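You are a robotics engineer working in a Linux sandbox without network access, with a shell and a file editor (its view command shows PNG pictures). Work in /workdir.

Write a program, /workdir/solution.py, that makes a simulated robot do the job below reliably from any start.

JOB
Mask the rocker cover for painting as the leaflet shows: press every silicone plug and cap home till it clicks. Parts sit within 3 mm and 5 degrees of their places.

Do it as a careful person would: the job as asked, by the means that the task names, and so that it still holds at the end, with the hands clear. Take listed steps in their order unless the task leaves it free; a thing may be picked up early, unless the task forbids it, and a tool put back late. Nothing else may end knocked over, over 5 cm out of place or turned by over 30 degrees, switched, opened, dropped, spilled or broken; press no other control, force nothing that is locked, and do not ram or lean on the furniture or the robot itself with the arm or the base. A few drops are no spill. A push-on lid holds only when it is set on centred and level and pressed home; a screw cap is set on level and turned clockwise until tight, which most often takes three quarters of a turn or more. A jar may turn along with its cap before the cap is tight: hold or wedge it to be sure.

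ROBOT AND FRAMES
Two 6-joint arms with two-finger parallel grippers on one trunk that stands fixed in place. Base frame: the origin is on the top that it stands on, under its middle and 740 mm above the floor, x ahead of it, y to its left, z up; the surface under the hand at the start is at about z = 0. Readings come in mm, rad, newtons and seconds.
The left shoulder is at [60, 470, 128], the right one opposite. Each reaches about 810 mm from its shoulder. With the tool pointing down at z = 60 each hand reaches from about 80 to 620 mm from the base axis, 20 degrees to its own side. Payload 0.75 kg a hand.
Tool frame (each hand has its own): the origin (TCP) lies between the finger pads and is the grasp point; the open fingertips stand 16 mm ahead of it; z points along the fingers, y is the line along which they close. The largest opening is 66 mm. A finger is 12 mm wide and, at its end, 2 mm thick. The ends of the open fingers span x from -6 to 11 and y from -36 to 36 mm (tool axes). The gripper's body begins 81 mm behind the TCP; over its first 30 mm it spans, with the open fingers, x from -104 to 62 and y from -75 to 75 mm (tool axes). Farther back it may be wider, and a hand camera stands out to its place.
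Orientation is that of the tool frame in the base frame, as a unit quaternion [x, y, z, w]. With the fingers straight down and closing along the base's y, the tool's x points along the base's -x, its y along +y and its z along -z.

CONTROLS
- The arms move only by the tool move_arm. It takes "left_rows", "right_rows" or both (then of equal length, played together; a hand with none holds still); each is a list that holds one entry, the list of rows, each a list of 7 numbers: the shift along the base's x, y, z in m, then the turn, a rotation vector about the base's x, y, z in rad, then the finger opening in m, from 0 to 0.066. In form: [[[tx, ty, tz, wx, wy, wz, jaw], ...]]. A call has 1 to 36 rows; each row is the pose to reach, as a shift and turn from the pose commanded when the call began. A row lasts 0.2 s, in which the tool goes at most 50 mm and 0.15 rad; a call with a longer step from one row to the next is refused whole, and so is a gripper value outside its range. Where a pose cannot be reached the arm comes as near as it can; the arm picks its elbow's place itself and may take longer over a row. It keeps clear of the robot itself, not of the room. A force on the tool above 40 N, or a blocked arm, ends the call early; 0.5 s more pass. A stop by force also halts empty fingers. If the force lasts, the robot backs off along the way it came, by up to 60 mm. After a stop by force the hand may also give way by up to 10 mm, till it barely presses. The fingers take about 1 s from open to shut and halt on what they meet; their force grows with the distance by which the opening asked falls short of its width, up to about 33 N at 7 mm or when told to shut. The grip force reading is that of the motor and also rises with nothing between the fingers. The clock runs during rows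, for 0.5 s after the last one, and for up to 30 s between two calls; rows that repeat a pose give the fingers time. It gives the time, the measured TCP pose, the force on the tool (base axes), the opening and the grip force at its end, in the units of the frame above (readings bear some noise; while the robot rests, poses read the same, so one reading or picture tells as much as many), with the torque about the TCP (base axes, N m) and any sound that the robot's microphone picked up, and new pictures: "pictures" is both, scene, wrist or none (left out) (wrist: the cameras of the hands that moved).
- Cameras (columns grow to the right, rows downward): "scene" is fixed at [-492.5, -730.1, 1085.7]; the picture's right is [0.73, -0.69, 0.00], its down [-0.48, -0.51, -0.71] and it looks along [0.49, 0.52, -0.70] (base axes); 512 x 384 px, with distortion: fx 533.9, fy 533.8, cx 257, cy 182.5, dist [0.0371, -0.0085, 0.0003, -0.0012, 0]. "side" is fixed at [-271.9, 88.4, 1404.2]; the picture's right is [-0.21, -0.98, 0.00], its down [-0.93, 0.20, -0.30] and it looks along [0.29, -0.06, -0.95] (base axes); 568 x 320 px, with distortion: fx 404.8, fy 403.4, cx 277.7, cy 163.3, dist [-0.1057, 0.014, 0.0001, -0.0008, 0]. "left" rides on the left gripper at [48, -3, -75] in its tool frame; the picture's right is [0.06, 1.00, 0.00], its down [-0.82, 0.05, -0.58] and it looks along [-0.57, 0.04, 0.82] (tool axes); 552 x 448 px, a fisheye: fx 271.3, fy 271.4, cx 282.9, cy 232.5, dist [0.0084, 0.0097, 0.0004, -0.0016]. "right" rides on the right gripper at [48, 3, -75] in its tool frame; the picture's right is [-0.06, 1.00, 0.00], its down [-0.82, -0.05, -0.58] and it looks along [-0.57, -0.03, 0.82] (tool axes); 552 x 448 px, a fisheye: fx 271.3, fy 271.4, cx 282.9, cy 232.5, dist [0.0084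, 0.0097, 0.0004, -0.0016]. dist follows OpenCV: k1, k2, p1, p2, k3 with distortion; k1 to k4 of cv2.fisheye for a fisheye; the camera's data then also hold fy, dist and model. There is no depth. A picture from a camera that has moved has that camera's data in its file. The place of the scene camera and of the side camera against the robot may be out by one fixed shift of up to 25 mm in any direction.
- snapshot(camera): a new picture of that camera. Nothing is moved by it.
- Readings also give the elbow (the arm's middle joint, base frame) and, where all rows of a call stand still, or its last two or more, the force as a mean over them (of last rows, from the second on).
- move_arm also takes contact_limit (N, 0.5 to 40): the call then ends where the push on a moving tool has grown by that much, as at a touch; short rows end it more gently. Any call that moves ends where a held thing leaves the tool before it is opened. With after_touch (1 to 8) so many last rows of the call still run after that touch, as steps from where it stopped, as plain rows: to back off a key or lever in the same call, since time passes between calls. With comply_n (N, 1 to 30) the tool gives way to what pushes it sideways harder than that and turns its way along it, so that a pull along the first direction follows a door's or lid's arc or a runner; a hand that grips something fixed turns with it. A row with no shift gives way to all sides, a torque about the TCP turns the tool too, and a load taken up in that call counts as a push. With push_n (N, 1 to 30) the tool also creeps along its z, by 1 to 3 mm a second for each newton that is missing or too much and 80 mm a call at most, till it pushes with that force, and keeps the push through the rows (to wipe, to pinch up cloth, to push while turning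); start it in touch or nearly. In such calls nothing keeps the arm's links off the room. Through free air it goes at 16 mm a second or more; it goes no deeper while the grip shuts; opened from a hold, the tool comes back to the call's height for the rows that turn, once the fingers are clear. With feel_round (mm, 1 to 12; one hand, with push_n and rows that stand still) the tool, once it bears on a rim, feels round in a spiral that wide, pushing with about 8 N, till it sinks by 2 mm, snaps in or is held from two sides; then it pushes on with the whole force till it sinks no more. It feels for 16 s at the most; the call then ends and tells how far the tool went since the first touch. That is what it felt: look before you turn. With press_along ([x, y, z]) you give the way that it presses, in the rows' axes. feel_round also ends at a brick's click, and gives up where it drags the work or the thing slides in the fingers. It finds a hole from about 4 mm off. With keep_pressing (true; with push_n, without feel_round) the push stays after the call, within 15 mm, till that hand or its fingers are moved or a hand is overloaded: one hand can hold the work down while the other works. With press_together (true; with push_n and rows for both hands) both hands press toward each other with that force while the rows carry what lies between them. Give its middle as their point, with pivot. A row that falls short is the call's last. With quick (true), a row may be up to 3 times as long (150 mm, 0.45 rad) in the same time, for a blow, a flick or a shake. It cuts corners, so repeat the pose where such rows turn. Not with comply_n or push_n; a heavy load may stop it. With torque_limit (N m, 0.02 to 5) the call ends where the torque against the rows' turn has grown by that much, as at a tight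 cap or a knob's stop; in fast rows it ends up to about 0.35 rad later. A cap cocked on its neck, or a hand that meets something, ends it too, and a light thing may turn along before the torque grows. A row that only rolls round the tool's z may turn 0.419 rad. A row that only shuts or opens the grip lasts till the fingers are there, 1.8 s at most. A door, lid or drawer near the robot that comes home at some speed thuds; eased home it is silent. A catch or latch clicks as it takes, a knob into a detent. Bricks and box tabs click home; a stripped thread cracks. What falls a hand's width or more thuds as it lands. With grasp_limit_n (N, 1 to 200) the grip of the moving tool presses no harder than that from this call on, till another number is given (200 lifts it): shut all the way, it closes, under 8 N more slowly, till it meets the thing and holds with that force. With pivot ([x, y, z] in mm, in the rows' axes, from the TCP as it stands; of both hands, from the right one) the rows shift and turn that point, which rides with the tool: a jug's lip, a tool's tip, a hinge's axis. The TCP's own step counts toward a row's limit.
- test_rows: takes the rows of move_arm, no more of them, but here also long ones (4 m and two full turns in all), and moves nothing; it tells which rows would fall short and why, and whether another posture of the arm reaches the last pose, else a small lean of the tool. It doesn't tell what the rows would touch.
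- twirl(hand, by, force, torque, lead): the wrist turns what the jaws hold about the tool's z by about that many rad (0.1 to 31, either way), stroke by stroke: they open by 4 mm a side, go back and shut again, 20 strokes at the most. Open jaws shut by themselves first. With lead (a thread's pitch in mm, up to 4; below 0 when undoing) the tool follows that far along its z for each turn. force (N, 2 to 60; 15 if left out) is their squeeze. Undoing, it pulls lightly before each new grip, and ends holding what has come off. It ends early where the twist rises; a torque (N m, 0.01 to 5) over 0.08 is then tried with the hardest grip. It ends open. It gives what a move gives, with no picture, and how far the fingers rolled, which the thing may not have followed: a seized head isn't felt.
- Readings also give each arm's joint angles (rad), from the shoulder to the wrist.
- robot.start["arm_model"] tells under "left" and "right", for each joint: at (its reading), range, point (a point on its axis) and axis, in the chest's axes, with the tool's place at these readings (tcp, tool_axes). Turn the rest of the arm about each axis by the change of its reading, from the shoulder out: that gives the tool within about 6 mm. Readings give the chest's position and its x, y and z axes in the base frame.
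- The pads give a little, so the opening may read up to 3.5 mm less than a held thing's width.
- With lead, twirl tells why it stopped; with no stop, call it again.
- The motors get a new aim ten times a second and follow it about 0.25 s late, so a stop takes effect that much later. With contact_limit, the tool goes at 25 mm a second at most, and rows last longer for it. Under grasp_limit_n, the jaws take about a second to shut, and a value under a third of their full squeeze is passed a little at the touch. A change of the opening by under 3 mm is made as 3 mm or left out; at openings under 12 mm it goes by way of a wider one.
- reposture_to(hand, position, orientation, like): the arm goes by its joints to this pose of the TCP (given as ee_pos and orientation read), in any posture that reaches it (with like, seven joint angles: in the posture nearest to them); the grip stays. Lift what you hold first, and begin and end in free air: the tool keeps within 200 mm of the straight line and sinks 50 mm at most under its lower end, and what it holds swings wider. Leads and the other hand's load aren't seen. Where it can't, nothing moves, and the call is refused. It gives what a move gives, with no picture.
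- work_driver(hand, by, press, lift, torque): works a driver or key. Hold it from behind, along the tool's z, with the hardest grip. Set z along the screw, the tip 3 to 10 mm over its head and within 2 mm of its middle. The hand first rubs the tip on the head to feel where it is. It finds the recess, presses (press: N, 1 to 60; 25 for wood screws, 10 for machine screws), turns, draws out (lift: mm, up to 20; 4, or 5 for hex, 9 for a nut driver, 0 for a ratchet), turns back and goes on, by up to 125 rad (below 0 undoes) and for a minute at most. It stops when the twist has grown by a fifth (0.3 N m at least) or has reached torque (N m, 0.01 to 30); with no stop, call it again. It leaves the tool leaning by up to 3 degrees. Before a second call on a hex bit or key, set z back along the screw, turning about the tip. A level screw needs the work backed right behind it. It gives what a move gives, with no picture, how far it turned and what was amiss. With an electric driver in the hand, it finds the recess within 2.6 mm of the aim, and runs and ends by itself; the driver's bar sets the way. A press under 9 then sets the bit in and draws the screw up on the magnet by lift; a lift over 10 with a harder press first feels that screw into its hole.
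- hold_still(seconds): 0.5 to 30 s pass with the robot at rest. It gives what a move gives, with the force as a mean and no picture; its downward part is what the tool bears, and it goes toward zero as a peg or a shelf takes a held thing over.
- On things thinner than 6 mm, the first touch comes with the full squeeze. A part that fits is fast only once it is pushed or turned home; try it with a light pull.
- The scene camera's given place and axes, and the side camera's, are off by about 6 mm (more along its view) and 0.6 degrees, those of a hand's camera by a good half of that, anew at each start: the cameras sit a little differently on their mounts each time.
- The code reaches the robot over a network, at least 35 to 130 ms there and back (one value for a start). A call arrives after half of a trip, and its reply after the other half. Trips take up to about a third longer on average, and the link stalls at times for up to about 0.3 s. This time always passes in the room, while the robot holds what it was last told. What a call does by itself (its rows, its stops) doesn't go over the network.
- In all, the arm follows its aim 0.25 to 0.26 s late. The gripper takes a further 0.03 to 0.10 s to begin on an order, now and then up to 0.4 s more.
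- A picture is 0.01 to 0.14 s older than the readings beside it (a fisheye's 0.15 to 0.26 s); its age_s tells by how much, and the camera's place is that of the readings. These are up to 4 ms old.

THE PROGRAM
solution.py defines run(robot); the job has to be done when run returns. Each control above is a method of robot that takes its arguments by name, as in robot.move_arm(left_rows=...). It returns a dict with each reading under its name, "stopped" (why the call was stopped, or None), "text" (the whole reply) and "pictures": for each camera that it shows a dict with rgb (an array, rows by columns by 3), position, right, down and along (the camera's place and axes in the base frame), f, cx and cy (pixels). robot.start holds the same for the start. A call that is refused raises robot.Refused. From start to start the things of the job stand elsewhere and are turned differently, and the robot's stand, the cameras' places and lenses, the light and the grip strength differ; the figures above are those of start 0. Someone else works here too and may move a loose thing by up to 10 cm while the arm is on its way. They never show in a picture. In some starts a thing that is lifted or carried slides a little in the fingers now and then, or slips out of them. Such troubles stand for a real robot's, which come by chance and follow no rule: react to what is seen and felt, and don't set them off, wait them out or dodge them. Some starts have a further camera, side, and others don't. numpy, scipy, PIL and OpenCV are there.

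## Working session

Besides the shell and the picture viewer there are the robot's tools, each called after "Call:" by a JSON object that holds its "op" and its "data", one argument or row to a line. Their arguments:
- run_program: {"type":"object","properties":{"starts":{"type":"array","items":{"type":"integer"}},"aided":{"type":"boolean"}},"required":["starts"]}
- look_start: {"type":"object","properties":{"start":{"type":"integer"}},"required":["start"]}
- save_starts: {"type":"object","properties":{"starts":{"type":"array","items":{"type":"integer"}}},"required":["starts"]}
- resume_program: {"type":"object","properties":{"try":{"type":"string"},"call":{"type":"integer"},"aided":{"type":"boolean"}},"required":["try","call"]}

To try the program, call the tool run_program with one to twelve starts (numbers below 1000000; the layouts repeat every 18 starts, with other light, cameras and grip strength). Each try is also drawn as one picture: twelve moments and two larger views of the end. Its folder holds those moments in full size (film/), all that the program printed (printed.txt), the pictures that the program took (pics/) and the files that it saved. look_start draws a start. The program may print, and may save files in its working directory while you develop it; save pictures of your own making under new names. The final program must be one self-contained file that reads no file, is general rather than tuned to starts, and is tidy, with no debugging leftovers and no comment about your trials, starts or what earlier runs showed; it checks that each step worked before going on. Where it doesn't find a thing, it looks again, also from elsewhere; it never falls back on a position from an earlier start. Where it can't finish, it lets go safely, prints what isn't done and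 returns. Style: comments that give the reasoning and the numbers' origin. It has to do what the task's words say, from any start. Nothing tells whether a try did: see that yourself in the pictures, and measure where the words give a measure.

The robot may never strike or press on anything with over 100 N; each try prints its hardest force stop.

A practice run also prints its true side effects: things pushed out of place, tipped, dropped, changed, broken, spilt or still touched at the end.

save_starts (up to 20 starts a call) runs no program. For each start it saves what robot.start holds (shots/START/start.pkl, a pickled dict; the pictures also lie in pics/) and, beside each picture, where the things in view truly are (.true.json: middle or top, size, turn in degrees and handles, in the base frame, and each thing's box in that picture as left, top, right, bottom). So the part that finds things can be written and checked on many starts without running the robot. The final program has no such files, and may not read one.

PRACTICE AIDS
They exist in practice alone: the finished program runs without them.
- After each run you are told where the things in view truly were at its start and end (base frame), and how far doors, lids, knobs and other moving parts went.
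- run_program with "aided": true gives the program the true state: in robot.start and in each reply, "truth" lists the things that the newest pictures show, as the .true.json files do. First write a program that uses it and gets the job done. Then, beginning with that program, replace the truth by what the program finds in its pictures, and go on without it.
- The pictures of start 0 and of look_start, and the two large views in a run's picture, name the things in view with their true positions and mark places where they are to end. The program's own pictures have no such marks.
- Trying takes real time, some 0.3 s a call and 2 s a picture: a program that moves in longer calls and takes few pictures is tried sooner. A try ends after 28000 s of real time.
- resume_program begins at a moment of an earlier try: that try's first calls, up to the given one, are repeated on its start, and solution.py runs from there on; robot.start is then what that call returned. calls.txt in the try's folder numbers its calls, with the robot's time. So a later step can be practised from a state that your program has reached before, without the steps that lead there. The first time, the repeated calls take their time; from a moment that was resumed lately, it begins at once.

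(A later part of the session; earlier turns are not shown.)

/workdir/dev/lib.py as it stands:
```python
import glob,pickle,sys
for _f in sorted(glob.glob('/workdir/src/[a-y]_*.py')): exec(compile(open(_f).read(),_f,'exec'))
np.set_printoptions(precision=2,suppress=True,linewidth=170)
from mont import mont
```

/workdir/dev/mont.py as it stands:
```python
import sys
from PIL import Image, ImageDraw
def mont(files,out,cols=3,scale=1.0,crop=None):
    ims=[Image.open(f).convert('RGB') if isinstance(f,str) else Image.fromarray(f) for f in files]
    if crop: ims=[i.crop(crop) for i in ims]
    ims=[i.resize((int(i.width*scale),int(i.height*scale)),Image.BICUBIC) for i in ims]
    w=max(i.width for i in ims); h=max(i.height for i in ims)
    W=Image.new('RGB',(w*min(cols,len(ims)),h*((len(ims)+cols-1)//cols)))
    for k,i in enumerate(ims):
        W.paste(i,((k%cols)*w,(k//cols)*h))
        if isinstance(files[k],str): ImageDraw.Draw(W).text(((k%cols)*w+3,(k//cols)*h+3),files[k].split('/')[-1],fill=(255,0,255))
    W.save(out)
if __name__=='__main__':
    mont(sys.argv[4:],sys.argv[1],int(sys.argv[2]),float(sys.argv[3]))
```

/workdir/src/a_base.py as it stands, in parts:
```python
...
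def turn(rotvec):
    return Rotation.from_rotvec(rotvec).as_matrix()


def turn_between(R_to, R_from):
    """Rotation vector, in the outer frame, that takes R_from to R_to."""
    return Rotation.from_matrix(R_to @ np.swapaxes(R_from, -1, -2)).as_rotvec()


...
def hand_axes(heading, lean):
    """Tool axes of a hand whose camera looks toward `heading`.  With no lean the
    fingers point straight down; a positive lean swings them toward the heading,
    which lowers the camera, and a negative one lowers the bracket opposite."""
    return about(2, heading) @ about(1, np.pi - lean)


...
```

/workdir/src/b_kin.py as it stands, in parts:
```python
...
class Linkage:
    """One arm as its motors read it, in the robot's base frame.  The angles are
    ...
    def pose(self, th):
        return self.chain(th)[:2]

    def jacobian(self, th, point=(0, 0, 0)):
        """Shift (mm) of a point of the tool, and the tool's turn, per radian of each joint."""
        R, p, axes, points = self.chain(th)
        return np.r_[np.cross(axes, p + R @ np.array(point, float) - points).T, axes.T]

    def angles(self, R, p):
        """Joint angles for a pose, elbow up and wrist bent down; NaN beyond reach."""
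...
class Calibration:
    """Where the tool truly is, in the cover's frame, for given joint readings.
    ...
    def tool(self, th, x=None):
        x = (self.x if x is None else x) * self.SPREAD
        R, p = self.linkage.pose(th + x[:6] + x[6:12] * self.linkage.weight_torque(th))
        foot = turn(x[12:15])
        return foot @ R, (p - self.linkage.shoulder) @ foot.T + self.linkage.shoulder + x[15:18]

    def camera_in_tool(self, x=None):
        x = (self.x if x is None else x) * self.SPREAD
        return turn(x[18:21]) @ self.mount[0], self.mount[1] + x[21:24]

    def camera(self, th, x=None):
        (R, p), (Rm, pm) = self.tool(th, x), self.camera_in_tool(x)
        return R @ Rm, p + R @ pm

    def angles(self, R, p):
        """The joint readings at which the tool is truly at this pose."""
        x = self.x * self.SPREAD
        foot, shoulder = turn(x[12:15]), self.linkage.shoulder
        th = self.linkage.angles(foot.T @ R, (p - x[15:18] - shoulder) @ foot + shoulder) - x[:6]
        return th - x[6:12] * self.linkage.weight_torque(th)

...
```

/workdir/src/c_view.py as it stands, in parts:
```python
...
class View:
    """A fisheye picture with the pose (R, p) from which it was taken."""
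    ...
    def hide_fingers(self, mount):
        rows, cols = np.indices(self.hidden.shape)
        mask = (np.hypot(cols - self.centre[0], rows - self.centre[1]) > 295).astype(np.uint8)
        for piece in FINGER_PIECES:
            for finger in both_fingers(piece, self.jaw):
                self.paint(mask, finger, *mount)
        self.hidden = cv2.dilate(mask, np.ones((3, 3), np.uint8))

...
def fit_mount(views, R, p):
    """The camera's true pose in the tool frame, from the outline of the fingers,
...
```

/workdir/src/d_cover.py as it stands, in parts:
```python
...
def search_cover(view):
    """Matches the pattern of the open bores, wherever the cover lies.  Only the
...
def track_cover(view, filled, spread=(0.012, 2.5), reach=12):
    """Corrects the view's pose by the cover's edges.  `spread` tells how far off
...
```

```bash
cd /workdir/dev; cat > k2.py <<'EOF'
from lib import *
L=pickle.load(open(f'../runs/003_start7/log.pkl','rb')); st=L['start']
for h in ('left','right'):
    lk=Linkage(st['arm_model'][h],st['chest position']); D=[];Q=[]
    for e in L['log']:
        if e['hand']!=h: continue
        d=e['d']; th=np.array(d[h+'_joint angles'])[JOINTS]*lk.sign
        R,p=lk.pose(th); Rr=Rotation.from_quat(d[h+'_orientation']).as_matrix()
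        q=2*np.pi/4096; thq=np.round(th/q)*q; R2,p2=lk.pose(thq)
        D.append(np.r_[d[h+'_ee_pos']-p,turn_between(Rr,R)*1e3,d[h+'_ee_pos']-p2,turn_between(Rr,R2)*1e3]); Q.append((th-thq)*1e3)
    print(np.mean(D,0),np.std(D,0)); print(np.std(Q,0))
print(d['right_orientation'],d['right_ee_pos'],{k:v for k,v in d['pictures']['right'].items() if k!='rgb'})
print(d.keys())
EOF
python k2.py; cat ../runs/003_start7/printed.txt | cut -c1-150 | head -50
```

```text
[-0.07  0.11 -0.01 -0.43 -0.68  0.93 -0.03  0.13  0.02 -0.48 -0.67  1.01] [0.24 0.21 0.29 1.17 1.18 1.32 0.3  0.23 0.38 1.31 1.37 1.65]
[0.37 0.53 0.4  0.5  0.46 0.47]
[-0.14  0.1   0.12  0.65 -0.16 -0.69 -0.13  0.08  0.18  0.83 -0.09 -0.89] [0.27 0.24 0.39 1.11 1.26 1.05 0.35 0.27 0.46 1.4  1.42 1.19]
[0.35 0.4  0.43 0.48 0.45 0.32]
[0.655, -0.572, -0.165, -0.465] [258.9, 136.7, 110.1] {'position': array([247.4,  49.4, 110.4]), 'right': array([-0.92,  0.12, -0.38]), 'down': array([-0.38,  0.02,  0.93]), 'along': array([0.12, 0.99, 0.02]), 'f': 271.3, 'cx': 282.9, 'cy': 232.5, 'fy': 271.4, 'dist': array([ 0.01,  0.01,  0.  , -0.  ]), 'model': 'fisheye', 'age_s': 0.229}
dict_keys(['stopped', 'text', 't', 'left_ee_pos', 'left_orientation', 'left_ft_force', 'left_wrist_torque', 'left_grip_width', 'left_finger_force', 'left_joint angles', 'left_elbow', 'right_ee_pos', 'right_orientation', 'right_ft_force', 'right_wrist_torque', 'right_grip_width', 'right_finger_force', 'right_joint angles', 'right_elbow', "right joints allow a turn about the tool's z of", 'chest position', 'chest axes', 'truth', 'pictures'])
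/workdir/runs/003_start7 ['.link', 'solution.py', 'printed.txt', 'pics']
[{'name': 'yellow filler plug', 'centre': [162.0, 376.0, 16.0], 'size': [37.0, 37.0, 32.0], 'yaw': -83.0, 'tilt': 82, 'foot_top_z': [-10.0, 42.0]}, {'
 right t 2.6 cmd [ 330. -400.  260.] err [3.2 1.2 4.9] [0.8 0.3 0. ] f [9.7 2.6 3.8] w 66 0.1 None real 0.6
 left t 5.0 cmd [270. 140. 230.] err [-1.9  4.6 -1.8] [0.  0.5 0.3] f [-5.6  9.8 -5.9] w 66 0.1 None real 1.3
t: 5.0
left_ee_pos: [268.1, 144.6, 228.2]
left_orientation: [0.498, 0.867, -0.002, -0.004]
left_ft_force: [-5.6, 9.8, -5.9]
left_wrist_torque: [0.35, 0.13, 0.0]
left_grip_width: 66.1
left_finger_force: 0.1
left_joint angles: [0.998, 0.094, 0.0, 1.456, 0.007, 1.599, -0.044]
left_elbow: [107.1, 396.9, 421.0]
right_ee_pos: [333.1, -400.1, 264.4]
right_orientation: [0.002, 1.0, 0.007, -0.004]
right_ft_force: [8.1, 2.9, 3.7]
right_wrist_torque: [-0.04, -0.25, -0.03]
right_grip_width: 66.1
right_finger_force: 0.0
right_joint angles: [0.239, -0.248, 0.0, 1.716, 0.016, 1.679, 0.243]
right_elbow: [44.9, -474.1, 433.0]
left joints allow a turn about the tool's z of: [2.967, -2.967]
chest position: [0.1, -0.1, 128.0]
chest axes: [[1.0, 0.0, 0.0], [0.0, 1.0, 0.0], [0.0, 0.0, 1.0]]
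dict_keys(['stopped', 'text', 't', 'left_ee_pos', 'left_orientation', 'left_ft_force', 'left_wrist_torque', 'left_grip_width', 'left_finger_force', 'l
 left t 6.5 cmd [270. 160. 150.] err [-1.9 -0.5 -5.3] [0.8 1.  0.1] f [  6.1 -11.3   2.2] w 66 0.1 None real 0.8
 left t 8.3 cmd [270. 160. 120.] err [-1.  -0.1  5.1] [-0.5  0.3  0.3] f [ 1.9 -1.6  5.9] w 66 0.1 None real 1.1
 left t 10.1 cmd [270. 160. 130.] err [-2.1  2.  -0.3] [-0.3  0.6  0.4] f [-6.1 13.8 -3.4] w 66 0.0 None real 0.9
 left t 13.5 cmd [290. 160. 140.] err [-1.6 -0.6 -8.5] [ 1.4  0.6 -0.3] f [  7.7 -10.7   0.7] w 66 0.0 None real 1.2
 left t 15.1 cmd [260. 160. 140.] err [-2.5  2.3  0.6] [ 0.6 -0.6 -0. ] f [-7.9  9.5 -3.9] w 66 0.1 None real 0.8
 left t 17.9 cmd [270. 160. 150.] err [-0.5  0.1 -5.4] [0.5 0.9 0.4] f [ 5.5 -9.9  2.1] w 66 0.0 None real 1.1
 left t 19.7 cmd [270.  40. 150.] err [ 0.4  4.  -1.3] [-0.1  0.1  0.3] f [-7.  14.7 -5.6] w 66 0.0 None real 0.9
 left t 21.7 cmd [270.  40. 120.] err [-1.   0.5  0.2] [-0.2  0.6  0.3] f [-0.9  2.6  0.6] w 66 0.1 None real 0.9
 left t 23.5 cmd [270.  40. 130.] err [-0.4 -0.1 -3.2] [-0.3  0.6  0.4] f [-9.8 25.1 -7. ] w 66 0.0 None real 0.9
 left t 26.9 cmd [290.  40. 140.] err [ -1.8   0.5 -15.8] [ 1.9  0.5 -0.3] f [  9.4 -17.7   2.8] w 66 0.0 None real 1.1
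 left t 28.6 cmd [260.  40. 140.] err [-2.9  2.3 -2.4] [ 0.4 -0.8 -0.1] f [-9.6 14.9 -5.1] w 66 0.0 None real 0.8
 left t 31.4 cmd [270.  40. 150.] err [ -0.5   0.5 -13.7] [1.3 0.6 0.1] f [  4.7 -12.7   1.5] w 66 0.1 None real 1.0
 left t 33.0 cmd [270. -60. 150.] err [ 0.4  6.4 -6. ] [-0.6 -0.4  1. ] f [-7.7 20.2 -6. ] w 66 0.2 None real 0.8
 left t 35.0 cmd [270. -60. 120.] err [ -1.7   5.8 -24.4] [0.8 1.1 0.6] f [ 11.2 -27.4   3.3] w 66 0.0 None real 1.0
 left t 36.0 cmd [270. -60. 130.] err [  0.1   7.  -13.4] [-26.7   0.6   0.7] f [-2.6  7.6  0.4] w 66 0.1 None real 0.6
 left t 39.4 cmd [290. -60. 140.] err [ -1.4   7.4 -15.3] [  0.8 -26.9   0.1] f [-2.5 11.1 -1.5] w 66 0.1 None real 1.1
 left t 41.0 cmd [260. -60. 140.] err [ -2.3   6.2 -12.8] [  1.1 -27.3   0.1] f [-2.9  3.9  1.6] w 66 0.1 None real 0.8
 left t 43.0 cmd [270. -60. 150.] err [ -4.3   6.4 -32.6] [-5.9 -1.5 17.5] f [  4.2 -16.6  -0.5] w 66 0.0 None real 0.9
 left t 45.7 cmd [280. 300. 200.] err [ -4.6   3.9 -16.2] [ 0.9 -8.8 17.1] f [ 7.  -7.1  2.3] w 66 0.2 None real 1.0
 left t 46.7 cmd [280. 300. 120.] err [-6.1  6.  -7.5] [ 0.  -8.7 17.1] f [ 0.9 -0.8  5.2] w 66 0.1 None real 0.7
 left t 48.9 cmd [280. 300. 120.] err [-5.8  7.1 -9.7] [ 0.4 -8.9 17.1] f [0.6 0.3 3.2] w 0.0 26.0 None real 0.9
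 left t 50.5 cmd [330. 400. 260.] err [ -8.4   5.9 -15.9] [ 4.9 -7.  16.7] f [-6.9  2.3 -7.4] w 0.0 26.1 None real 0.3
 right t 52.3 cmd [ 300. -250.  200.] err [-1.6 -4.7  9. ] [ 0.9  0.7 -0.6] f [-4.2 -3.3 -1.8] w 66 0.0 None real 0.8
 right t 53.5 cmd [ 290. -220.  110.] err [-0.2 -2.8 14.2] [ 1.3  0.1 -0.2] f [1.4 1.  4.4] w 66 0.0 None real 0.7
 right t 56.3 cmd [ 290. -220.  110.] err [-0.9 -2.2  9.5] [ 0.3 -1.2  0.1] f [2.2 1.8 2.8] w 66 0.1 None real 1.0
```

```bash
cd /workdir/dev; cat e2.py e3.py | head -90; cat > k1.py <<'EOF'
from lib import *
for run in ('004','005'):
  for h in ('left','right'):
    E=[];T=[];TH=[];F=[]
    L=pickle.load(open(f'../runs/{run}_start7/log.pkl','rb')); st=L['start']
    lk=Linkage(st['arm_model'][h],st['chest position'])
    for e in L['log']:
            if e['hand']!=h or 'cR' not in e: continue
            d=e['d']
            th=np.array(d[h+'_joint angles'])[JOINTS]*lk.sign; thc=lk.angles(e['cR'],e['cp'])
            J=lk.jacobian(th); tau=J[:3].T@np.array(d[h+'_ft_force'])/1000+J[3:].T@np.array(d[h+'_wrist_torque'])
            E.append(thc-th);T.append(tau);TH.append(th); F.append(np.r_[d[h+'_ft_force'],d[h+'_wrist_torque']])
    if len(E)<5: continue
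    E=np.array(E);T=np.array(T);TH=np.array(TH); F=np.array(F)
    print(run,h,len(E))
    for i in range(0,min(len(E),30)): print(TH[i][:3],E[i]*1e3,T[i],F[i])
EOF
python k1.py | head -40
```

```text
J=[0,1,3,4,5,6]
def rot(a,t):
    K=np.array([[0,-a[2],a[1]],[a[2],0,-a[0]],[-a[1],a[0],0]]); return np.eye(3)+np.sin(t)*K+(1-np.cos(t))*K@K
def fk(m,q,chest=np.array([0,0,128.])):
    R=np.eye(3); t=chest.copy(); ax=[];pt=[]
    for k,j in enumerate(J):
        a=np.array(m['axis'][j]); a/=np.linalg.norm(a); p=np.array(m['point'][j])
        ax.append(R@a); pt.append(R@p+t)
        Q=rot(a,q[k]-m['at'][j]); t=t+R@(p-Q@p); R=R@Q
    U,_,V=np.linalg.svd(R@np.array(m['tool_axes']).T)
    return U@V,R@np.array(m['tcp'])+t,np.array(ax),np.array(pt)
def ik(m,R,p,q):
    q=np.array(q,float)
    for _ in range(30):
        R0,p0,ax,pt=fk(m,q); Jm=np.r_[np.cross(ax,p0-pt).T,200*ax.T]
        e=np.r_[p-p0,200*Rot.from_matrix(R@R0.T).as_rotvec()]
        dq=np.linalg.solve(Jm.T@Jm+np.eye(6),Jm.T@e); q+=dq*min(1,0.3/np.abs(dq).max())
    return q
def run(robot):
    np.set_printoptions(precision=1,suppress=True,linewidth=160)
    try:
      for h,p,R in (('left',[300,150,160],ori(-55,0)),('right',[280,0,150],ori(65,40))):
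        A=Arm(robot,h); m=robot.start['arm_model'][h]
        if h=='left': B=Arm(robot,'right'); B.go([330,-400,260],ori(0))
        else: A=B
        A.go(p,R,hold=2); q=lambda:np.array(A.d[h+'_joint angles'])[J]
        qc=ik(m,A.cR,A.cp,q())
        def step(dq,hold=1):
            nonlocal qc
            q0=q(); qc=qc+dq; R,p,_,_=fk(m,qc); A.go(p,R,hold=hold,tag='x'); LOG[-1]['qc']=qc.copy()
            print('Q',h,'dcmd',dq*1000,'moved',(q()-q0)*1000,'err',(q()-qc)*1000)
        step(np.zeros(6)); step(np.zeros(6),10)
        for s in (1,-1,1):
            for k in range(10): step(s*np.ones(6)*0.004)
            step(np.zeros(6),5)
        for s in (1,-1,-1,1):
            step(s*np.ones(6)*0.05); step(np.zeros(6),3)
        for s in (1,-1):
            for k in range(6): step(s*np.ones(6)*0.001)
        if h=='left': A.go([330,400,260],ori(0))
    finally:
        save(robot)
J=[0,1,3,4,5,6]
def rot(a,t):
    K=np.array([[0,-a[2],a[1]],[a[2],0,-a[0]],[-a[1],a[0],0]]); return np.eye(3)+np.sin(t)*K+(1-np.cos(t))*K@K
def fk(m,q,chest=np.array([0,0,128.])):
    R=np.eye(3); t=chest.copy(); ax=[];pt=[]
    for k,j in enumerate(J):
        a=np.array(m['axis'][j]); a/=np.linalg.norm(a); p=np.array(m['point'][j])
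        ax.append(R@a); pt.append(R@p+t)
        Q=rot(a,q[k]-m['at'][j]); t=t+R@(p-Q@p); R=R@Q
    U,_,V=np.linalg.svd(R@np.array(m['tool_axes']).T)
    return U@V,R@np.array(m['tcp'])+t,np.array(ax),np.array(pt)
def ik(m,R,p,q):
    q=np.array(q,float)
    for _ in range(30):
        R0,p0,ax,pt=fk(m,q); Jm=np.r_[np.cross(ax,p0-pt).T,200*ax.T]
        e=np.r_[p-p0,200*Rot.from_matrix(R@R0.T).as_rotvec()]
        dq=np.linalg.solve(Jm.T@Jm+np.eye(6),Jm.T@e); q+=dq*min(1,0.3/np.abs(dq).max())
    return q

def run(robot):
    np.set_printoptions(precision=1,suppress=True,linewidth=160)
    try:
        B=Arm(robot,'right'); B.go([330,-400,260],ori(0))
        A=Arm(robot,'left'); A.go([200,100,200],ori(-70,0),hold=2); A.go([200,100,190],ori(-70,0),hold=2)
        h='left'
        def step(dp,n,hold,tag,**kw):
            dp=np.array(dp,float); p0=A.p.copy(); q0=np.array(A.d[h+'_joint angles'])[J]
            rows=[[*map(float,dp*k/n/1000),0,0,0,0.066] for k in list(range(1,n+1))+[n]*hold]
            d=robot.move_arm(left_rows=[rows],**kw); A.take(d); A.cp=A.cp+dp
            print('Q',tag,'%.1f'%d['t'],dp,'moved',A.p-p0,'err',A.p-A.cp,(np.array(A.d[h+'_joint angles'])[J]-q0)*1000,A.f,d['stopped'])
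        for s in (0.01,0.2,1):
            for k in range(8): step([0,0,-s],1,1,'z%g'%s)
        for k in range(6): step([0,0,-1],5,1,'z1n5')
        for k in range(6): step([0,0,-2],1,0,'z2h0')
        for k in range(6): step([0,0,-2],2,1,'z2cl',contact_limit=20)
        for k in range(6): step([0,0,-5],2,1,'z5')
        for k in range(10): step([0.3,0,0],1,1,'x.3')
        for k in range(10): step([-0.3,0,0],1,1,'x-.3')
        for k in range(4): step([0,0,-2],2,1,'comply',comply_n=10)
    finally:
        save(robot)
004 left 57
[-0.92  0.14  1.63] [ -5.35  16.51 -25.29   7.     3.37  -4.41] [0.27 1.3  4.18 0.2  2.56 0.01] [-6.1   9.3  -3.3   0.3   0.18 -0.01]
[-0.92  0.14  1.63] [ -5.35  14.51 -24.29   7.     5.37  -4.41] [0.13 1.1  3.74 0.15 2.32 0.01] [-5.8   8.3  -2.8   0.28  0.13 -0.01]
[-0.92  0.14  1.62] [ -5.35  14.51 -22.29   7.     7.37  -4.41] [ 0.22  0.34  2.62  0.18  1.94 -0.02] [-4.5   6.8  -0.7   0.3   0.13  0.02]
[-0.93  0.15  1.62] [ -2.35  11.51 -18.29   5.     7.37  -1.42] [ 0.32  0.37  2.98  0.15  1.61 -0.01] [-5.3   8.5  -2.6  -0.31 -0.21  0.01]
[-0.93  0.15  1.62] [ -5.35  12.52 -14.3    6.01  11.37  -5.42] [ 0.37 -0.36  1.11  0.28  0.7   0.02] [-2.3   4.8  -0.3  -0.23 -0.26 -0.02]
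[-0.94  0.15  1.62] [-2.35 11.52 -8.3   4.01 10.37 -0.42] [ 0.47 -0.83 -0.44  0.23 -0.12 -0.02] [ 0.4   1.4   1.3  -0.23 -0.19  0.02]
[-0.94  0.16  1.62] [ 0.64 13.52 -6.3   0.01  9.38  0.58] [ 0.73 -1.79 -1.85  0.41 -0.57  0.06] [ 2.6  -0.2   4.   -0.2  -0.17 -0.06]
[-0.94  0.16  1.62] [-3.36 10.52 -2.3   4.02  4.38 -3.42] [ 0.27 -1.23 -0.46  0.21  0.03  0.03] [-0.5   2.    2.1  -0.26 -0.27 -0.02]
[-0.95  0.17  1.63] [-0.36 12.52 -0.31  0.02  7.38 -0.42] [ 0.09 -1.58 -1.86  0.03 -0.62  0.02] [ 1.6  -1.8   3.7  -0.15 -0.1  -0.02]
[-0.95  0.17  1.63] [-2.36 11.52 -3.31  5.02  7.38 -4.43] [ 0.62 -1.35 -1.64  0.21 -0.71 -0.01] [ 2.4  -0.8   2.7  -0.31 -0.15  0.03]
[-0.95  0.18  1.64] [-4.37 10.53 -0.31  3.02  6.38 -4.43] [ 0.02 -1.55 -1.88  0.1  -0.77  0.05] [ 1.5  -1.9   3.2  -0.23 -0.27 -0.05]
[-0.96  0.18  1.64] [-1.37  8.53 -0.31 -0.97  1.38 -3.43] [ 0.04 -1.41 -1.21  0.1  -0.4   0.05] [ 0.4  -0.2   2.7  -0.27 -0.27 -0.04]
[-0.96  0.18  1.65] [-2.37 12.53 -3.32  4.03  3.38 -4.43] [ 0.28 -0.68 -0.5   0.12 -0.26  0.05] [ 0.5   0.7   0.9  -0.3  -0.16 -0.03]
[-0.96  0.18  1.65] [-2.37 11.53 -5.32  4.03  3.38 -4.43] [ 0.05 -1.1  -0.29  0.02  0.13  0.03] [-1.    1.8   2.   -0.27 -0.17 -0.01]
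[-0.96  0.18  1.65] [ 1.63  7.53 -9.31  6.03 -0.62 -0.43] [-0.21  0.41  2.55 -0.14  1.3  -0.04] [-5.2   6.6  -2.1  -0.3  -0.13  0.06]
[-0.96  0.18  1.65] [  3.63   3.53 -13.31   5.02  -0.62   2.57] [-0.31 -0.03  0.4  -0.26  0.61 -0.06] [-1.4   0.4   1.    0.26  0.26  0.05]
[-0.96  0.18  1.65] [  2.64  -0.48 -17.31   2.02  -2.62   1.57] [-0.4   1.12  2.68 -0.25  1.55 -0.03] [-4.5   4.6  -2.2   0.24  0.24  0.03]
[-0.95  0.18  1.65] [  1.64  -3.48 -19.31   6.02   1.38   1.58] [-0.27  1.48  2.08 -0.15  0.96 -0.03] [-2.5   2.3  -3.    0.27  0.23  0.02]
[-0.95  0.18  1.64] [ -1.36  -7.48 -19.3   10.02  -0.62  -1.42] [-0.38  1.67  2.7  -0.18  1.27 -0.06] [-3.8   3.5  -3.6   0.27  0.19  0.05]
[-0.95  0.18  1.63] [  2.64 -11.48 -15.3    5.01  -2.62   2.58] [-0.27  1.76  2.69 -0.13  1.11 -0.04] [-3.5   3.6  -4.2   0.15  0.11  0.04]
[-0.94  0.18  1.63] [  1.65 -15.48 -17.3    7.01   1.37   1.58] [-0.25  1.66  1.11 -0.19  0.16 -0.02] [-0.2  -0.9  -3.4   0.23  0.24  0.02]
[-0.94  0.18  1.63] [  1.65 -17.48 -19.3   11.01  -0.63   0.58] [-0.38  2.51  2.66 -0.19  0.67 -0.  ] [-2.5   1.8  -6.1   0.11  0.12  0.  ]
[-0.94  0.18  1.62] [  3.65 -21.49 -16.29   5.    -4.63   4.58] [-0.03  2.61  2.63 -0.03  0.74 -0.01] [-1.5   1.9  -5.9   0.25  0.21  0.01]
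[-0.93  0.18  1.62] [  1.65 -25.49 -15.29   9.    -4.63   2.59] [-0.49  2.45  2.15 -0.3   0.37 -0.04] [-1.8   0.2  -5.8   0.12  0.14  0.04]
[-0.93  0.18  1.62] [  1.65 -23.49 -13.29   9.    -4.63   2.59] [-0.17  2.42  1.65 -0.13  0.04 -0.03] [-0.1  -0.7  -5.6   0.13  0.14  0.03]
[-0.93  0.18  1.61] [ -2.35 -19.49  -7.29   5.     0.37  -1.42] [ 0.3   0.69 -1.75  0.22 -1.35  0.05] [ 5.7  -6.2  -0.5   0.29  0.16 -0.05]
[-0.93  0.18  1.61] [ -3.35 -15.48  -3.3    4.01   6.37  -3.42] [ 0.26  0.   -2.06  0.23 -1.74  0.06] [ 4.8  -5.2  -0.5  -0.22 -0.26 -0.06]
[-0.94  0.18  1.62] [ -2.35 -11.48  -1.3    4.01   8.37  -2.42] [ 0.29 -0.66 -3.45  0.21 -2.35  0.03] [ 6.7  -7.9   1.4  -0.2  -0.24 -0.03]
[-0.94  0.18  1.62] [-4.36 -7.48 -4.3   3.01 11.38 -6.42] [ 0.45 -1.02 -3.14  0.29 -1.87  0.04] [ 5.9  -6.1   2.4  -0.13 -0.18 -0.04]
[-0.94  0.18  1.62] [-5.36 -3.48 -2.3   6.02  4.38 -8.42] [ 0.42 -0.29 -0.56  0.31 -0.5   0.04] [ 1.5  -0.1   0.   -0.2  -0.24 -0.04]
004 right 57
[ 0.25 -0.24  1.71] [  8.11 -17.29  31.16 -14.   -17.28   8.11] [ 0.01  0.07 -3.09 -0.02 -2.27  0.03] [ 9.8   2.7   3.8  -0.01 -0.25 -0.03]
[1.11 0.15 1.78] [ 17.87  28.66 -15.27 -62.85 -21.93  66.89] [ 0.08  0.37  2.42 -0.1   1.48 -0.07] [-3.2  -6.6  -0.6  -0.27  0.06  0.05]
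[1.11 0.15 1.78] [ 17.87  28.66 -13.27 -62.85 -21.93  66.89] [-0.15 -0.09  1.87 -0.14  1.24 -0.06] [-2.6  -6.2   0.3  -0.27  0.03  0.01]
[1.11 0.15 1.78] [ 17.87  28.66 -13.27 -62.85 -19.93  66.89] [ 0.04 -0.49  1.03 -0.08  0.82 -0.06] [-2.1  -4.4   1.1  -0.22  0.04  0.03]
[1.12 0.15 1.78] [ 14.86  26.67  -9.27 -58.85 -15.94  58.89] [-0.57 -0.97  0.29 -0.11  0.45 -0.  ] [-0.5  -3.8   2.   -0.13  0.08  0.02]
[1.13 0.16 1.78] [ 14.86  23.67  -5.27 -55.85 -11.94  58.89] [ 0.08 -1.73 -1.96 -0.05 -0.72 -0.07] [ 0.8   2.    3.6  -0.1  -0.05  0.02]
[1.13 0.16 1.78] [ 15.86  24.67  -1.27 -60.85 -11.94  59.89] [-0.64 -1.58 -1.61 -0.19 -0.75 -0.07] [ 1.6   0.5   2.7   0.16 -0.18  0.  ]
[1.14 0.17 1.79] [ 12.86  24.67  -2.27 -51.85 -12.94  50.89] [-0.69 -1.36 -1.28 -0.03 -0.62  0.07] [ 1.4   0.    2.2   0.25 -0.04 -0.04]Exception ignored on flushing sys.stdout:
BrokenPipeError: [Errno 32] Broken pipe
```

```bash
cd /workdir/dev; cat > k1.py <<'EOF'
from lib import *
E=[];JJ=[];F=[];G=[]
for g,(run,h) in enumerate((('004','left'),('004','right'),('005','left'))):
    L=pickle.load(open(f'../runs/{run}_start7/log.pkl','rb')) if run=='004' else None
    if L is None: continue
    st=L['start']
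    lk=Linkage(st['arm_model'][h],st['chest position'])
    for e in L['log']:
            if e['hand']!=h or 'qc' not in e: continue
            d=e['d']
            th=np.array(d[h+'_joint angles'])[JOINTS]*lk.sign; thc=e['qc']*lk.sign
            J=lk.jacobian(th); J[:3]/=1000
            E.append(thc-th);JJ.append(J); F.append(np.r_[d[h+'_ft_force'],d[h+'_wrist_torque']]); G.append(g)
E=np.array(E);JJ=np.array(JJ);F=np.array(F);G=np.array(G)
for g in set(G): E[G==g]-=E[G==g].mean(0); F[G==g]-=F[G==g].mean(0)
def fit(name,M,Y):
    A=(M*E[:,None,:]).reshape(-1,6); y=-Y.ravel(); k=np.linalg.lstsq(A,y,rcond=1e-6)[0]
    print(name,k,'res',(y-A@k).reshape(len(E),-1).std(0),'of',Y.std(0))
fit('pinv',np.array([np.linalg.pinv(J[:3].T) for J in JJ]),F[:,:3])
fit('3x3',np.array([np.c_[np.linalg.inv(J[:3,:3].T),np.zeros((3,3))] for J in JJ]),F[:,:3])
fit('6x6',np.array([np.linalg.inv(J.T)[:3] for J in JJ]),F[:,:3])
fit('wrist',np.array([np.c_[np.zeros((3,3)),np.linalg.inv(J[3:,3:].T)] for J in JJ]),F[:,3:])
fit('6x6T',np.array([np.linalg.inv(J.T)[3:] for J in JJ]),F[:,3:])
for g in set(G):
    m=G==g; tau=np.einsum('nij,ni->nj',JJ[m,:3],F[m,:3]); print(np.linalg.lstsq(E[m],-tau[:,:3],rcond=None)[0].T)
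EOF
python k1.py | head -40
```

```text
pinv [ 65.41  88.96 227.21  89.13 130.62  -0.  ] res [1.53 2.32 1.62] of [2.48 3.54 3.15]
3x3 [ 54.57  69.77 164.23   0.     0.     0.  ] res [1.67 2.53 1.82] of [2.48 3.54 3.15]
6x6 [  49.6    59.38  118.05   -5.85 -101.4    -2.37] res [1.52 2.31 1.39] of [2.48 3.54 3.15]
wrist [ 0.    0.   -0.   -2.22 26.64  1.51] res [0.17 0.13 0.03] of [0.2  0.15 0.03]
6x6T [-17.13   9.2  -28.07  -2.12   3.89   1.83] res [0.13 0.09 0.03] of [0.2  0.15 0.03]
[[  30.59    2.63   -4.73   30.34  -33.02    1.06]
 [  76.03   39.32   68.15  -27.55   79.58  -63.24]
 [ 270.28  -53.55  151.68  -47.98  233.29 -219.65]]
[[ 29.46  -0.56   1.07  33.2   23.83  25.63]
 [ 37.31  72.43  82.63  46.96  69.23  37.74]
 [207.52 -13.38 153.77  97.13 159.84  61.13]]
```

```bash
cd /workdir; python - <<'EOF'
import json,glob
for s in (7,):
    seen={}
    for f in sorted(glob.glob(f'shots/{s}/pics/*.true.json')):
        j=json.load(open(f)); 
        for t in (j if isinstance(j,list) else j.get('things',j)):
            seen[(t['name'],tuple(t['centre']))]=t
    for k,t in sorted(seen.items()): print({a:b for a,b in t.items() if a not in('box',)})
EOF
tail -30 runs/006_start7/calls.txt | cut -c1-200
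```

```text
{'name': 'blue thread plug', 'centre': [181.0, 214.0, 6.0], 'size': [16.0, 16.0, 30.0], 'yaw': 69.0, 'tilt': 82, 'foot_top_z': [-7.0, 18.0]}
{'name': 'blue thread plug', 'centre': [240.0, 401.0, 14.0], 'size': [16.0, 16.0, 30.0], 'yaw': 70.0, 'tilt': 121, 'foot_top_z': [-2.0, 30.0]}
{'name': 'blue thread plug', 'centre': [291.0, 321.0, 18.0], 'size': [16.0, 16.0, 30.0], 'yaw': 27.0, 'tilt': 82, 'foot_top_z': [6.0, 29.0]}
{'name': 'blue thread plug', 'centre': [336.0, 222.0, 6.0], 'size': [16.0, 16.0, 30.0], 'yaw': 118.0, 'tilt': 82, 'foot_top_z': [-7.0, 18.0]}
{'name': 'green stud cap', 'centre': [184.0, -274.0, 18.0], 'size': [12.0, 12.0, 24.0], 'yaw': 90.0, 'tilt': 86, 'foot_top_z': [9.0, 27.0]}
{'name': 'green stud cap', 'centre': [233.0, -218.0, 18.0], 'size': [12.0, 12.0, 24.0], 'yaw': -124.0, 'tilt': 90, 'foot_top_z': [10.0, 27.0]}
{'name': 'green stud cap', 'centre': [264.0, -281.0, 18.0], 'size': [12.0, 12.0, 24.0], 'yaw': 12.0, 'tilt': 90, 'foot_top_z': [10.0, 26.0]}
{'name': 'green stud cap', 'centre': [363.0, -313.0, 6.0], 'size': [12.0, 12.0, 24.0], 'yaw': 115.0, 'tilt': 89, 'foot_top_z': [-2.0, 14.0]}
{'name': 'masking leaflet', 'centre': [530.0, -24.0, 133.0], 'size': [420.0, 193.0, 265.0], 'yaw': -88.0, 'tilt': 0, 'foot_top_z': [0.0, 265.0]}
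{'name': 'orange stub cap', 'centre': [232.0, -176.0, 21.0], 'size': [18.0, 18.0, 26.0], 'yaw': -95.0, 'tilt': 88, 'foot_top_z': [9.0, 33.0]}
{'name': 'orange stub cap', 'centre': [288.0, -144.0, 13.0], 'size': [18.0, 18.0, 26.0], 'yaw': 94.0, 'tilt': 0, 'foot_top_z': [0.0, 26.0]}
{'name': 'red well plug', 'centre': [269.0, 228.0, 14.0], 'size': [29.0, 29.0, 32.0], 'yaw': 121.0, 'tilt': 70, 'foot_top_z': [-7.0, 36.0]}
{'name': 'red well plug', 'centre': [279.0, 358.0, 28.0], 'size': [29.0, 29.0, 32.0], 'yaw': -90.0, 'tilt': 0, 'foot_top_z': [12.0, 44.0]}
{'name': 'red well plug', 'centre': [386.0, 259.0, 12.0], 'size': [29.0, 29.0, 32.0], 'yaw': 84.0, 'tilt': 82, 'foot_top_z': [-10.0, 34.0]}
{'name': 'rocker cover', 'centre': [270.0, 40.0, 34.0], 'size': [340.0, 172.0, 67.0], 'yaw': -90.0, 'tilt': 0, 'foot_top_z': [0.0, 67.0]}
{'name': 'yellow filler plug', 'centre': [162.0, 376.0, 16.0], 'size': [37.0, 37.0, 32.0], 'yaw': -83.0, 'tilt': 82, 'foot_top_z': [-10.0, 42.0]}
9 21.4 s move_arm
10 23.4 s move_arm
11 27.2 s move_arm
12 30.4 s move_arm
13 31.2 s move_arm
14 32.0 s move_arm
15 35.4 s move_arm
16 38.9 s move_arm
17 42.3 s move_arm
18 45.9 s move_arm
19 48.5 s move_arm
20 49.5 s move_arm
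21 50.7 s move_arm
22 53.5 s move_arm
23 54.7 s move_arm
24 58.3 s move_arm
25 59.5 s move_arm
26 62.1 s move_arm
27 64.9 s move_arm
28 66.9 s move_arm
29 68.9 s move_arm
30 70.6 s move_arm
31 72.8 s move_arm
32 74.8 s move_arm
33 77.0 s move_arm
34 79.2 s move_arm
35 81.4 s move_arm
36 83.6 s move_arm
37 85.8 s move_arm
38 88.6 s move_arm
```

```bash
cd /workdir; cat > src/e_arm.py <<'EOF'
# ---------------------------------------------------------------------------
# Moving an arm
# ---------------------------------------------------------------------------
# Friction keeps each joint this far (rad) behind its aim, whichever way it turns.
BAND = np.array([2.5, 17.0, 8.0, 3.0, 4.0, 2.0]) * 1e-3
JAW_OPEN = 66.0


class Arm:
    """Moves one arm along paths of joint readings.  Every move leads each joint by
    its friction and ends by taking that lead back, so that the arm stops where it
    should, doesn't creep, and needs no record of what it was told before."""

    def __init__(self, robot, side):
        self.robot, self.side = robot, side
        self.linkage = Linkage(robot.start["arm_model"][side], robot.start["chest position"])
        self.calibration = Calibration(self.linkage)
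        self.read(robot.start)
        self.jaw_aim = JAW_OPEN

    def read(self, reply):
        self.reply = reply
        self.th = np.array(reply[f"{self.side}_joint angles"])[JOINTS] * self.linkage.sign
        self.jaw = reply[f"{self.side}_grip_width"]
        self.force = np.array(reply[f"{self.side}_ft_force"])

    def pose(self):
        return self.calibration.tool(self.th)

    def cut_up(self, path, step):
        """Points along the path, at most `step` mm and step / 300 rad apart."""
        fine = np.concatenate([np.linspace(a, b, 12, endpoint=False) for a, b in zip(path, path[1:])] + [path[-1:]])
        R, p = self.linkage.pose(fine)
        way = np.maximum(np.linalg.norm(np.diff(p, axis=0), axis=1),
                         300 * np.linalg.norm(turn_between(R[1:], R[:-1]), axis=1))
        way = np.r_[0, np.cumsum(way + 1e-6)]
        at = np.linspace(0, way[-1], int(way[-1] / step) + 2)
        return np.stack([np.interp(at, way, joint) for joint in fine.T], 1)

    def play(self, aims, origin=None, **options):
        """Sends joint aims as rows, 20 to a call so that no call turns by over 180 degrees."""
        origin = self.th if origin is None else origin
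        picture = options.pop("pictures", None)
        for k in range(0, len(aims), 20):
            chunk = np.array(aims[k:k + 20])
            (R0, p0), (R, p) = self.linkage.pose(origin), self.linkage.pose(chunk)
            rows = np.c_[(p - p0) / 1000, turn_between(R, R0), np.full(len(p), self.jaw_aim / 1000)]
            if picture and k + 20 >= len(aims):
                options["pictures"] = picture
            self.read(self.robot.move_arm(**{f"{self.side}_rows": [rows.tolist()]}, **options))
            if self.reply["stopped"] or "out of reach" in self.reply["text"]:
                return False
            origin = chunk[-1]
        return True

    def follow(self, path, step=30.0, hold=2, **options):
        path = self.cut_up(np.vstack([self.th, path]), step)
        aims = path[1:] + BAND * np.clip(np.diff(path, axis=0) * len(path) / 1.5e-3, -1, 1)
        return self.play([*aims, *[aims[-1]] * hold, path[-1]], **options)
EOF
cat > dev/xl.py <<'EOF'
import pickle,time,os
np.set_printoptions(precision=2,suppress=True,linewidth=190)
LOG=[]
D=np.pi/180
def xsave(robot,**kw): pickle.dump(dict(start=robot.start,log=LOG,**kw),open('log.pkl','wb'))
def xview(A,filled=set(),search=False,add=True,tag=''):
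    cal=A.calibration; pic=A.reply['pictures'][A.side]; v=View(pic,A.th,A.jaw)
    v.hide_fingers(cal.mount); v.R,v.p=R0,p0=cal.camera(v.th); v.tag=tag; v.side=A.side; v.truth=A.reply.get('truth'); v.mount=cal.camera_in_tool()
    ok=(not search) or search_cover(v)
    cov=track_cover(v,filled) if ok else None
    if cov is not None:
        if add: cal.add(v.th,v.R,v.p,cov)
        print('view',tag,v.cover_fit,turn_between(v.R,R0)/D,v.p-p0)
    else: print('view',tag,'no cover',ok,getattr(v,'cover_fit',None))
    v.tracked=cov is not None
    s=v.smooth; del v.smooth; LOG.append(pickle.loads(pickle.dumps(v.__dict__))); v.smooth=s
    return v
def xmount(A):
    pic=A.robot.start['pictures'][A.side]; d=A.robot.start
    R=Rotation.from_quat(d[A.side+'_orientation']).as_matrix(); p=np.array(d[A.side+'_ee_pos'])
    Rc=Rotation.from_matrix(np.stack([pic['right'],pic['down'],pic['along']],1)).as_matrix()
    A.calibration.mount=fit_mount([View(pic,A.th,A.jaw)],R.T@Rc,R.T@(pic['position']-p))
def xgo(A,p,heading,lean,pic=False,tag='',straight=False,settle=0,**kw):
    R=hand_axes(heading*D,lean*D); p=np.array(p,float); th=A.calibration.angles(R,p)
    assert np.all((th>A.linkage.limits[:,0])&(th<A.linkage.limits[:,1])),th
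    path=[th]
    if straight:
        R0,p0=A.pose(); t=np.linspace(0,1,8)[1:,None]
        path=A.calibration.angles(turn(t*turn_between(R,R0))@R0,p0+t*(p-p0))
    for k in range(settle+1):
        if pic and k==settle: kw['pictures']='wrist' if pic is True else pic
        A.follow(path if k==0 else [th],**kw); R1,p1=A.pose()
        print(tag,A.side,'t',A.reply['t'],'to',p,'err',p1-p,turn_between(R1,R)/D,'dth',(A.th-th)*1e3,'F',A.force,'w',A.jaw,A.reply['stopped'],xsound(A))
def xsound(A):
    return [l for l in A.reply['text'].split('\n') if not (l.startswith(('t:','left_','right_','chest','truth')) or 'joints allow' in l)]
def xcal(A,cx,cy):
    s=1 if A.side=='left' else -1
    xmount(A); A.calibration.x[15:17]=np.array([-cx,-cy])/A.calibration.SPREAD[15:17]
    for k,(p,h,l) in enumerate((((0,100,140),-70,0),((0,60,130),-20,0),((0,70,130),-120,10),((0,0,130),-70,35),((-10,100,130),-90,-25),((0,110,110),20,-20))):
        xgo(A,np.array(p)*[1,s,1],h*s,l,pic=True,tag='cal'); xview(A,search=k<2)
    x=A.calibration.x*A.calibration.SPREAD; print('off',x[:6]/D,'flex',x[6:12]/D,'foot',x[12:15]/D,x[15:18])
def xtruth(A,name,near):
    T=[t for t in A.reply.get('truth',[]) if name in t['name']]
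    if not T: return None
    t=min(T,key=lambda t:np.linalg.norm(np.array(t['centre'])-COVER-near)); return np.array(t['centre'])-COVER,t['yaw'],t['tilt']
def xjaw(A,w,n=2,**kw):
    A.jaw_aim=w; A.play([A.th]*n,**kw); print('jaw',w,A.jaw,A.reply[A.side+'_finger_force'],A.force,xsound(A))
EOF
cat > dev/e5.py <<'EOF'
COVER=np.array([270.,40,0])
def run(robot):
    L=Arm(robot,'left'); R=Arm(robot,'right')
    try:
        xcal(R,270,40)
        xgo(R,[30,-350,200],20,0)
        xcal(L,270,40)
        xgo(L,[30,350,200],-20,0)
    finally:
        xsave(robot,cal={A.side:A.calibration.__dict__|{'linkage':None} for A in (L,R)})
EOF
cat > dev/mk.sh <<'EOF'
#!/bin/bash
cd /workdir; cat src/[a-y]_*.py dev/xl.py dev/$1.py > solution.py
EOF
chmod +x dev/mk.sh; dev/mk.sh e5
```

```text
(no output)
```

Call:
{"op": "run_program", "data": {
  "starts": [7],
  "aided": true
}}

```text
start 7: the program ran to its end; ended at 58 s after 18 calls; force stops 0; side effects: none; picture: runs/007_start7/film.png
truly, at the start (base frame, mm): yellow filler plug middle [162.0, 376.0, 16.0], turned -83.0 degrees; red well plug middle [386.0, 259.0, 12.0], turned 84.0 degrees; red well plug middle [279.0, 358.0, 28.0], turned -90.0 degrees; red well plug middle [269.0, 228.0, 14.0], turned 121.0 degrees; blue thread plug middle [336.0, 222.0, 6.0], turned 118.0 degrees; blue thread plug middle [240.0, 401.0, 14.0], turned 70.0 degrees; blue thread plug middle [291.0, 321.0, 18.0], turned 27.0 degrees; blue thread plug middle [181.0, 214.0, 6.0], turned 69.0 degrees; orange stub cap middle [288.0, -144.0, 13.0], turned 94.0 degrees; orange stub cap middle [232.0, -176.0, 21.0], turned -95.0 degrees; green stud cap middle [264.0, -281.0, 18.0], turned 12.0 degrees; green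 stud cap middle [233.0, -218.0, 18.0], turned -124.0 degrees; green stud cap middle [184.0, -274.0, 18.0], turned 90.0 degrees; green stud cap middle [363.0, -313.0, 6.0], turned 115.0 degrees; masking leaflet middle [530.0, -24.0, 133.0], turned -88.0 degrees; rocker cover middle [270.0, 40.0, 34.0], turned -90.0 degrees
truly, at the end (base frame, mm): yellow filler plug middle [162.0, 376.0, 16.0], turned -83.0 degrees; red well plug middle [386.0, 259.0, 12.0], turned 84.0 degrees; red well plug middle [279.0, 358.0, 28.0], turned -90.0 degrees; red well plug middle [269.0, 228.0, 14.0], turned 121.0 degrees; blue thread plug middle [336.0, 222.0, 6.0], turned 118.0 degrees; blue thread plug middle [240.0, 401.0, 14.0], turned 70.0 degrees; blue thread plug middle [291.0, 321.0, 18.0], turned 27.0 degrees; blue thread plug middle [181.0, 214.0, 6.0], turned 69.0 degrees; orange stub cap middle [288.0, -144.0, 13.0], turned 94.0 degrees; orange stub cap middle [232.0, -176.0, 21.0], turned -95.0 degrees; green stud cap middle [264.0, -281.0, 18.0], turned 12.0 degrees; green stud cap middle [233.0, -218.0, 18.0], turned -124.0 degrees; green stud cap middle [184.0, -274.0, 18.0], turned 90.0 degrees; green stud cap middle [363.0, -313.0, 6.0], turned 115.0 degrees; plug board middle [274.0, 320.0, 10.0], turned -90.0 degrees; cap board middle [269.0, -225.0, 11.0], turned -90.0 degrees
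ht t 16.2 to [  0.   0. 130.] err [-0.73 -1.84 -1.82] [-1.62 -0.86 -0.68] dth [ 12.24   3.58  -7.47 -57.91  23.18  52.44] F [-1.1 -4.7 -4.2] w 66.1 None []
view  (175, 229) [ 0.36 -0.09  0.3 ] [-0.89 -0.32 -0.1 ]
cal right t 19.8 to [ -10. -100.  130.] err [0.19 2.54 6.01] [ 0.42  0.46 -0.13] dth [ -2.31   8.3  -36.97   8.42  24.54  -4.72] F [ -7.2 -14.7  -5.2] w 66.1 None []
view  (347, 386) [ 0.33  0.15 -0.1 ] [0.99 1.22 0.7 ]
cal right t 25.7 to [   0. -110.  110.] err [-0.09 -1.89 -2.17] [-2.49 -0.51  0.07] dth [ 10.98  14.62 -20.99 -33.3   28.74  28.78] F [-0.1 -0.6 -2. ] w 66.1 None []
view  (231, 258) [ 0.31 -0.42 -0.14] [-0.56  0.97  0.28]
off [ 0.   -0.55 -0.59 -0.05 -0.38  0.49] flex [ 0.    0.05  0.1   0.36 -0.1   0.  ] foot [-0.01  0.15  0.03] [-272.1   -39.19   -0.52]
 right t 28.8 to [  30. -350.  200.] err [1.04 3.2  7.61] [1.13 1.04 0.39] dth [-10.86   9.09 -34.25  26.67  29.84 -19.85] F [1.5 0.  1.3] w 66.1 None []
cal left t 32.6 to [  0. 100. 140.] err [ 0.    2.65 -4.24] [ 0.53  0.8  -0.03] dth [ 7.15  6.33  6.2  -7.    2.88  9.42] F [ 3.  -3.6  1.6] w 66.1 None []
view  no cover False None
cal left t 35.7 to [  0.  60. 130.] err [-2.88 -0.4  -2.23] [ 1.26 -0.84  0.07] dth [-17.35   6.35  -1.39  24.     7.44 -24.41] F [-1.   2.6 -2. ] w 66.1 None []
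view  (222, 248) [0.34 4.71 3.71] [8.14 8.08 7.45]
cal left t 41.5 to [  0.  70. 130.] err [ 0.8  -1.13  0.94] [ 0.6   2.32 -0.61] dth [ 13.83  24.56 -35.55 -27.68  47.38  24.55] F [ 0.2 -0.3 -1.1] w 66.1 None []
view  (278, 336) [0.24 1.11 0.29] [ 0.63  0.13 -1.01]
cal left t 45.1 to [  0.   0. 130.] err [-0.45 -0.04 -2.13] [ 1.15 -0.47  0.79] dth [-12.56   7.48  -8.54  56.11  15.27 -62.06] F [ 1.7 -3.4 -1. ] w 66.1 None []
view  (165, 229) [ 0.43 -0.87  0.09] [ 0.46 -1.76  0.33]
cal left t 48.7 to [-10. 100. 130.] err [0.9  0.1  3.31] [-0.08  0.46 -0.46] dth [ 3.59 -1.65 -9.12 -2.34 10.34 15.41] F [ 0.6 -0.9  0.4] w 66.1 None []
view  (313, 370) [-0.1   0.47  0.28] [ 0.65 -0.49  0.07]
cal left t 54.6 to [  0. 110. 110.] err [-0.28  1.82 -0.51] [ 2.19 -0.41  0.03] dth [-11.88   8.24 -14.12  30.75  21.67 -32.17] F [-0.4  1.6 -0.8] w 66.1 None []
view  (255, 282) [ 0.01  0.08 -0.15] [ 0.15 -0.36  0.65]
off [ 0.07 -0.72  0.4  -3.91  2.97 -1.79] flex [ 0.   -0.01  0.08 -0.18 -0.02  0.  ] foot [-0.24  0.39  1.07] [-256.34  -38.14    0.87]
 left t 57.9 to [ 30. 350. 200.] err [ 1.46 -2.1   5.78] [-1.    0.66 -0.11] dth [ 10.59   8.67 -26.29 -20.38  22.59  14.15] F [ 4.2 -0.9  3.4] w 66.1 None []
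```

```bash
cd /workdir; cat >> dev/xl.py <<'EOF'
def xload(robot,run):
    P=pickle.load(open(f'/workdir/runs/{run}/log.pkl','rb')); st=robot.start
    st.setdefault('arm_model',P['start']['arm_model']); out=[]
    for s in ('left','right'):
        A=Arm(robot,s); lk=A.linkage; A.calibration.__dict__.update(P['cal'][s]); A.calibration.linkage=lk; out.append(A)
    return out
def xend(robot,L,R): xsave(robot,cal={A.side:A.calibration.__dict__|{'linkage':None} for A in (L,R)})
def xtip(p,heading,lean,off): return np.array(p)-hand_axes(heading*D,lean*D)@np.array(off,float)
EOF
cat > dev/e6.py <<'EOF'
COVER=np.array([270.,40,0])
def run(robot):
    L,R=xload(robot,'007_start7')
    try:
        g=np.array([363,-313,6.])-COVER
        xgo(R,g+[0,0,70],25,-40,pic=True,settle=3,tag='above'); xview(R,add=False,tag='above')
        R.jaw_aim=30
        grip=g+5*np.array([np.cos(25*D),np.sin(25*D),0])
        xgo(R,xtip(grip+[0,0,20],25,-40,[2,0,13]),25,-40,pic=True,settle=2,straight=True,tag='near',step=10); xview(R,add=False,tag='near')
        xgo(R,xtip(grip+[0,0,1],25,-40,[2,0,13]),25,-40,pic=True,settle=1,straight=True,tag='at',step=5); xview(R,add=False,tag='at')
        xjaw(R,0,6,pictures='wrist'); xview(R,add=False,tag='shut'); print(xtruth(R,'green',g))
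        xgo(R,xtip(grip+[0,0,80],25,-40,[2,0,13]),25,-40,pic=True,straight=True,tag='lift',step=15); xview(R,add=False,tag='lift'); print(xtruth(R,'green',g+[0,0,80]))
        s=np.array([48,-35,64.])
        xgo(R,xtip(s+[0,0,60],55,50,[2,0,13]),55,50,pic=True,settle=1,tag='stud'); xview(R,tag='stud'); print(xtruth(R,'green',s+[0,0,60]))
        xgo(R,xtip(s+[0,0,22],55,50,[2,0,13]),55,50,pic=True,settle=2,straight=True,tag='stud',step=10); xview(R,tag='stud'); print(xtruth(R,'green',s+[0,0,20]))
    finally:
        xend(robot,L,R)
EOF
dev/mk.sh e6
```

```text
(no output)
```

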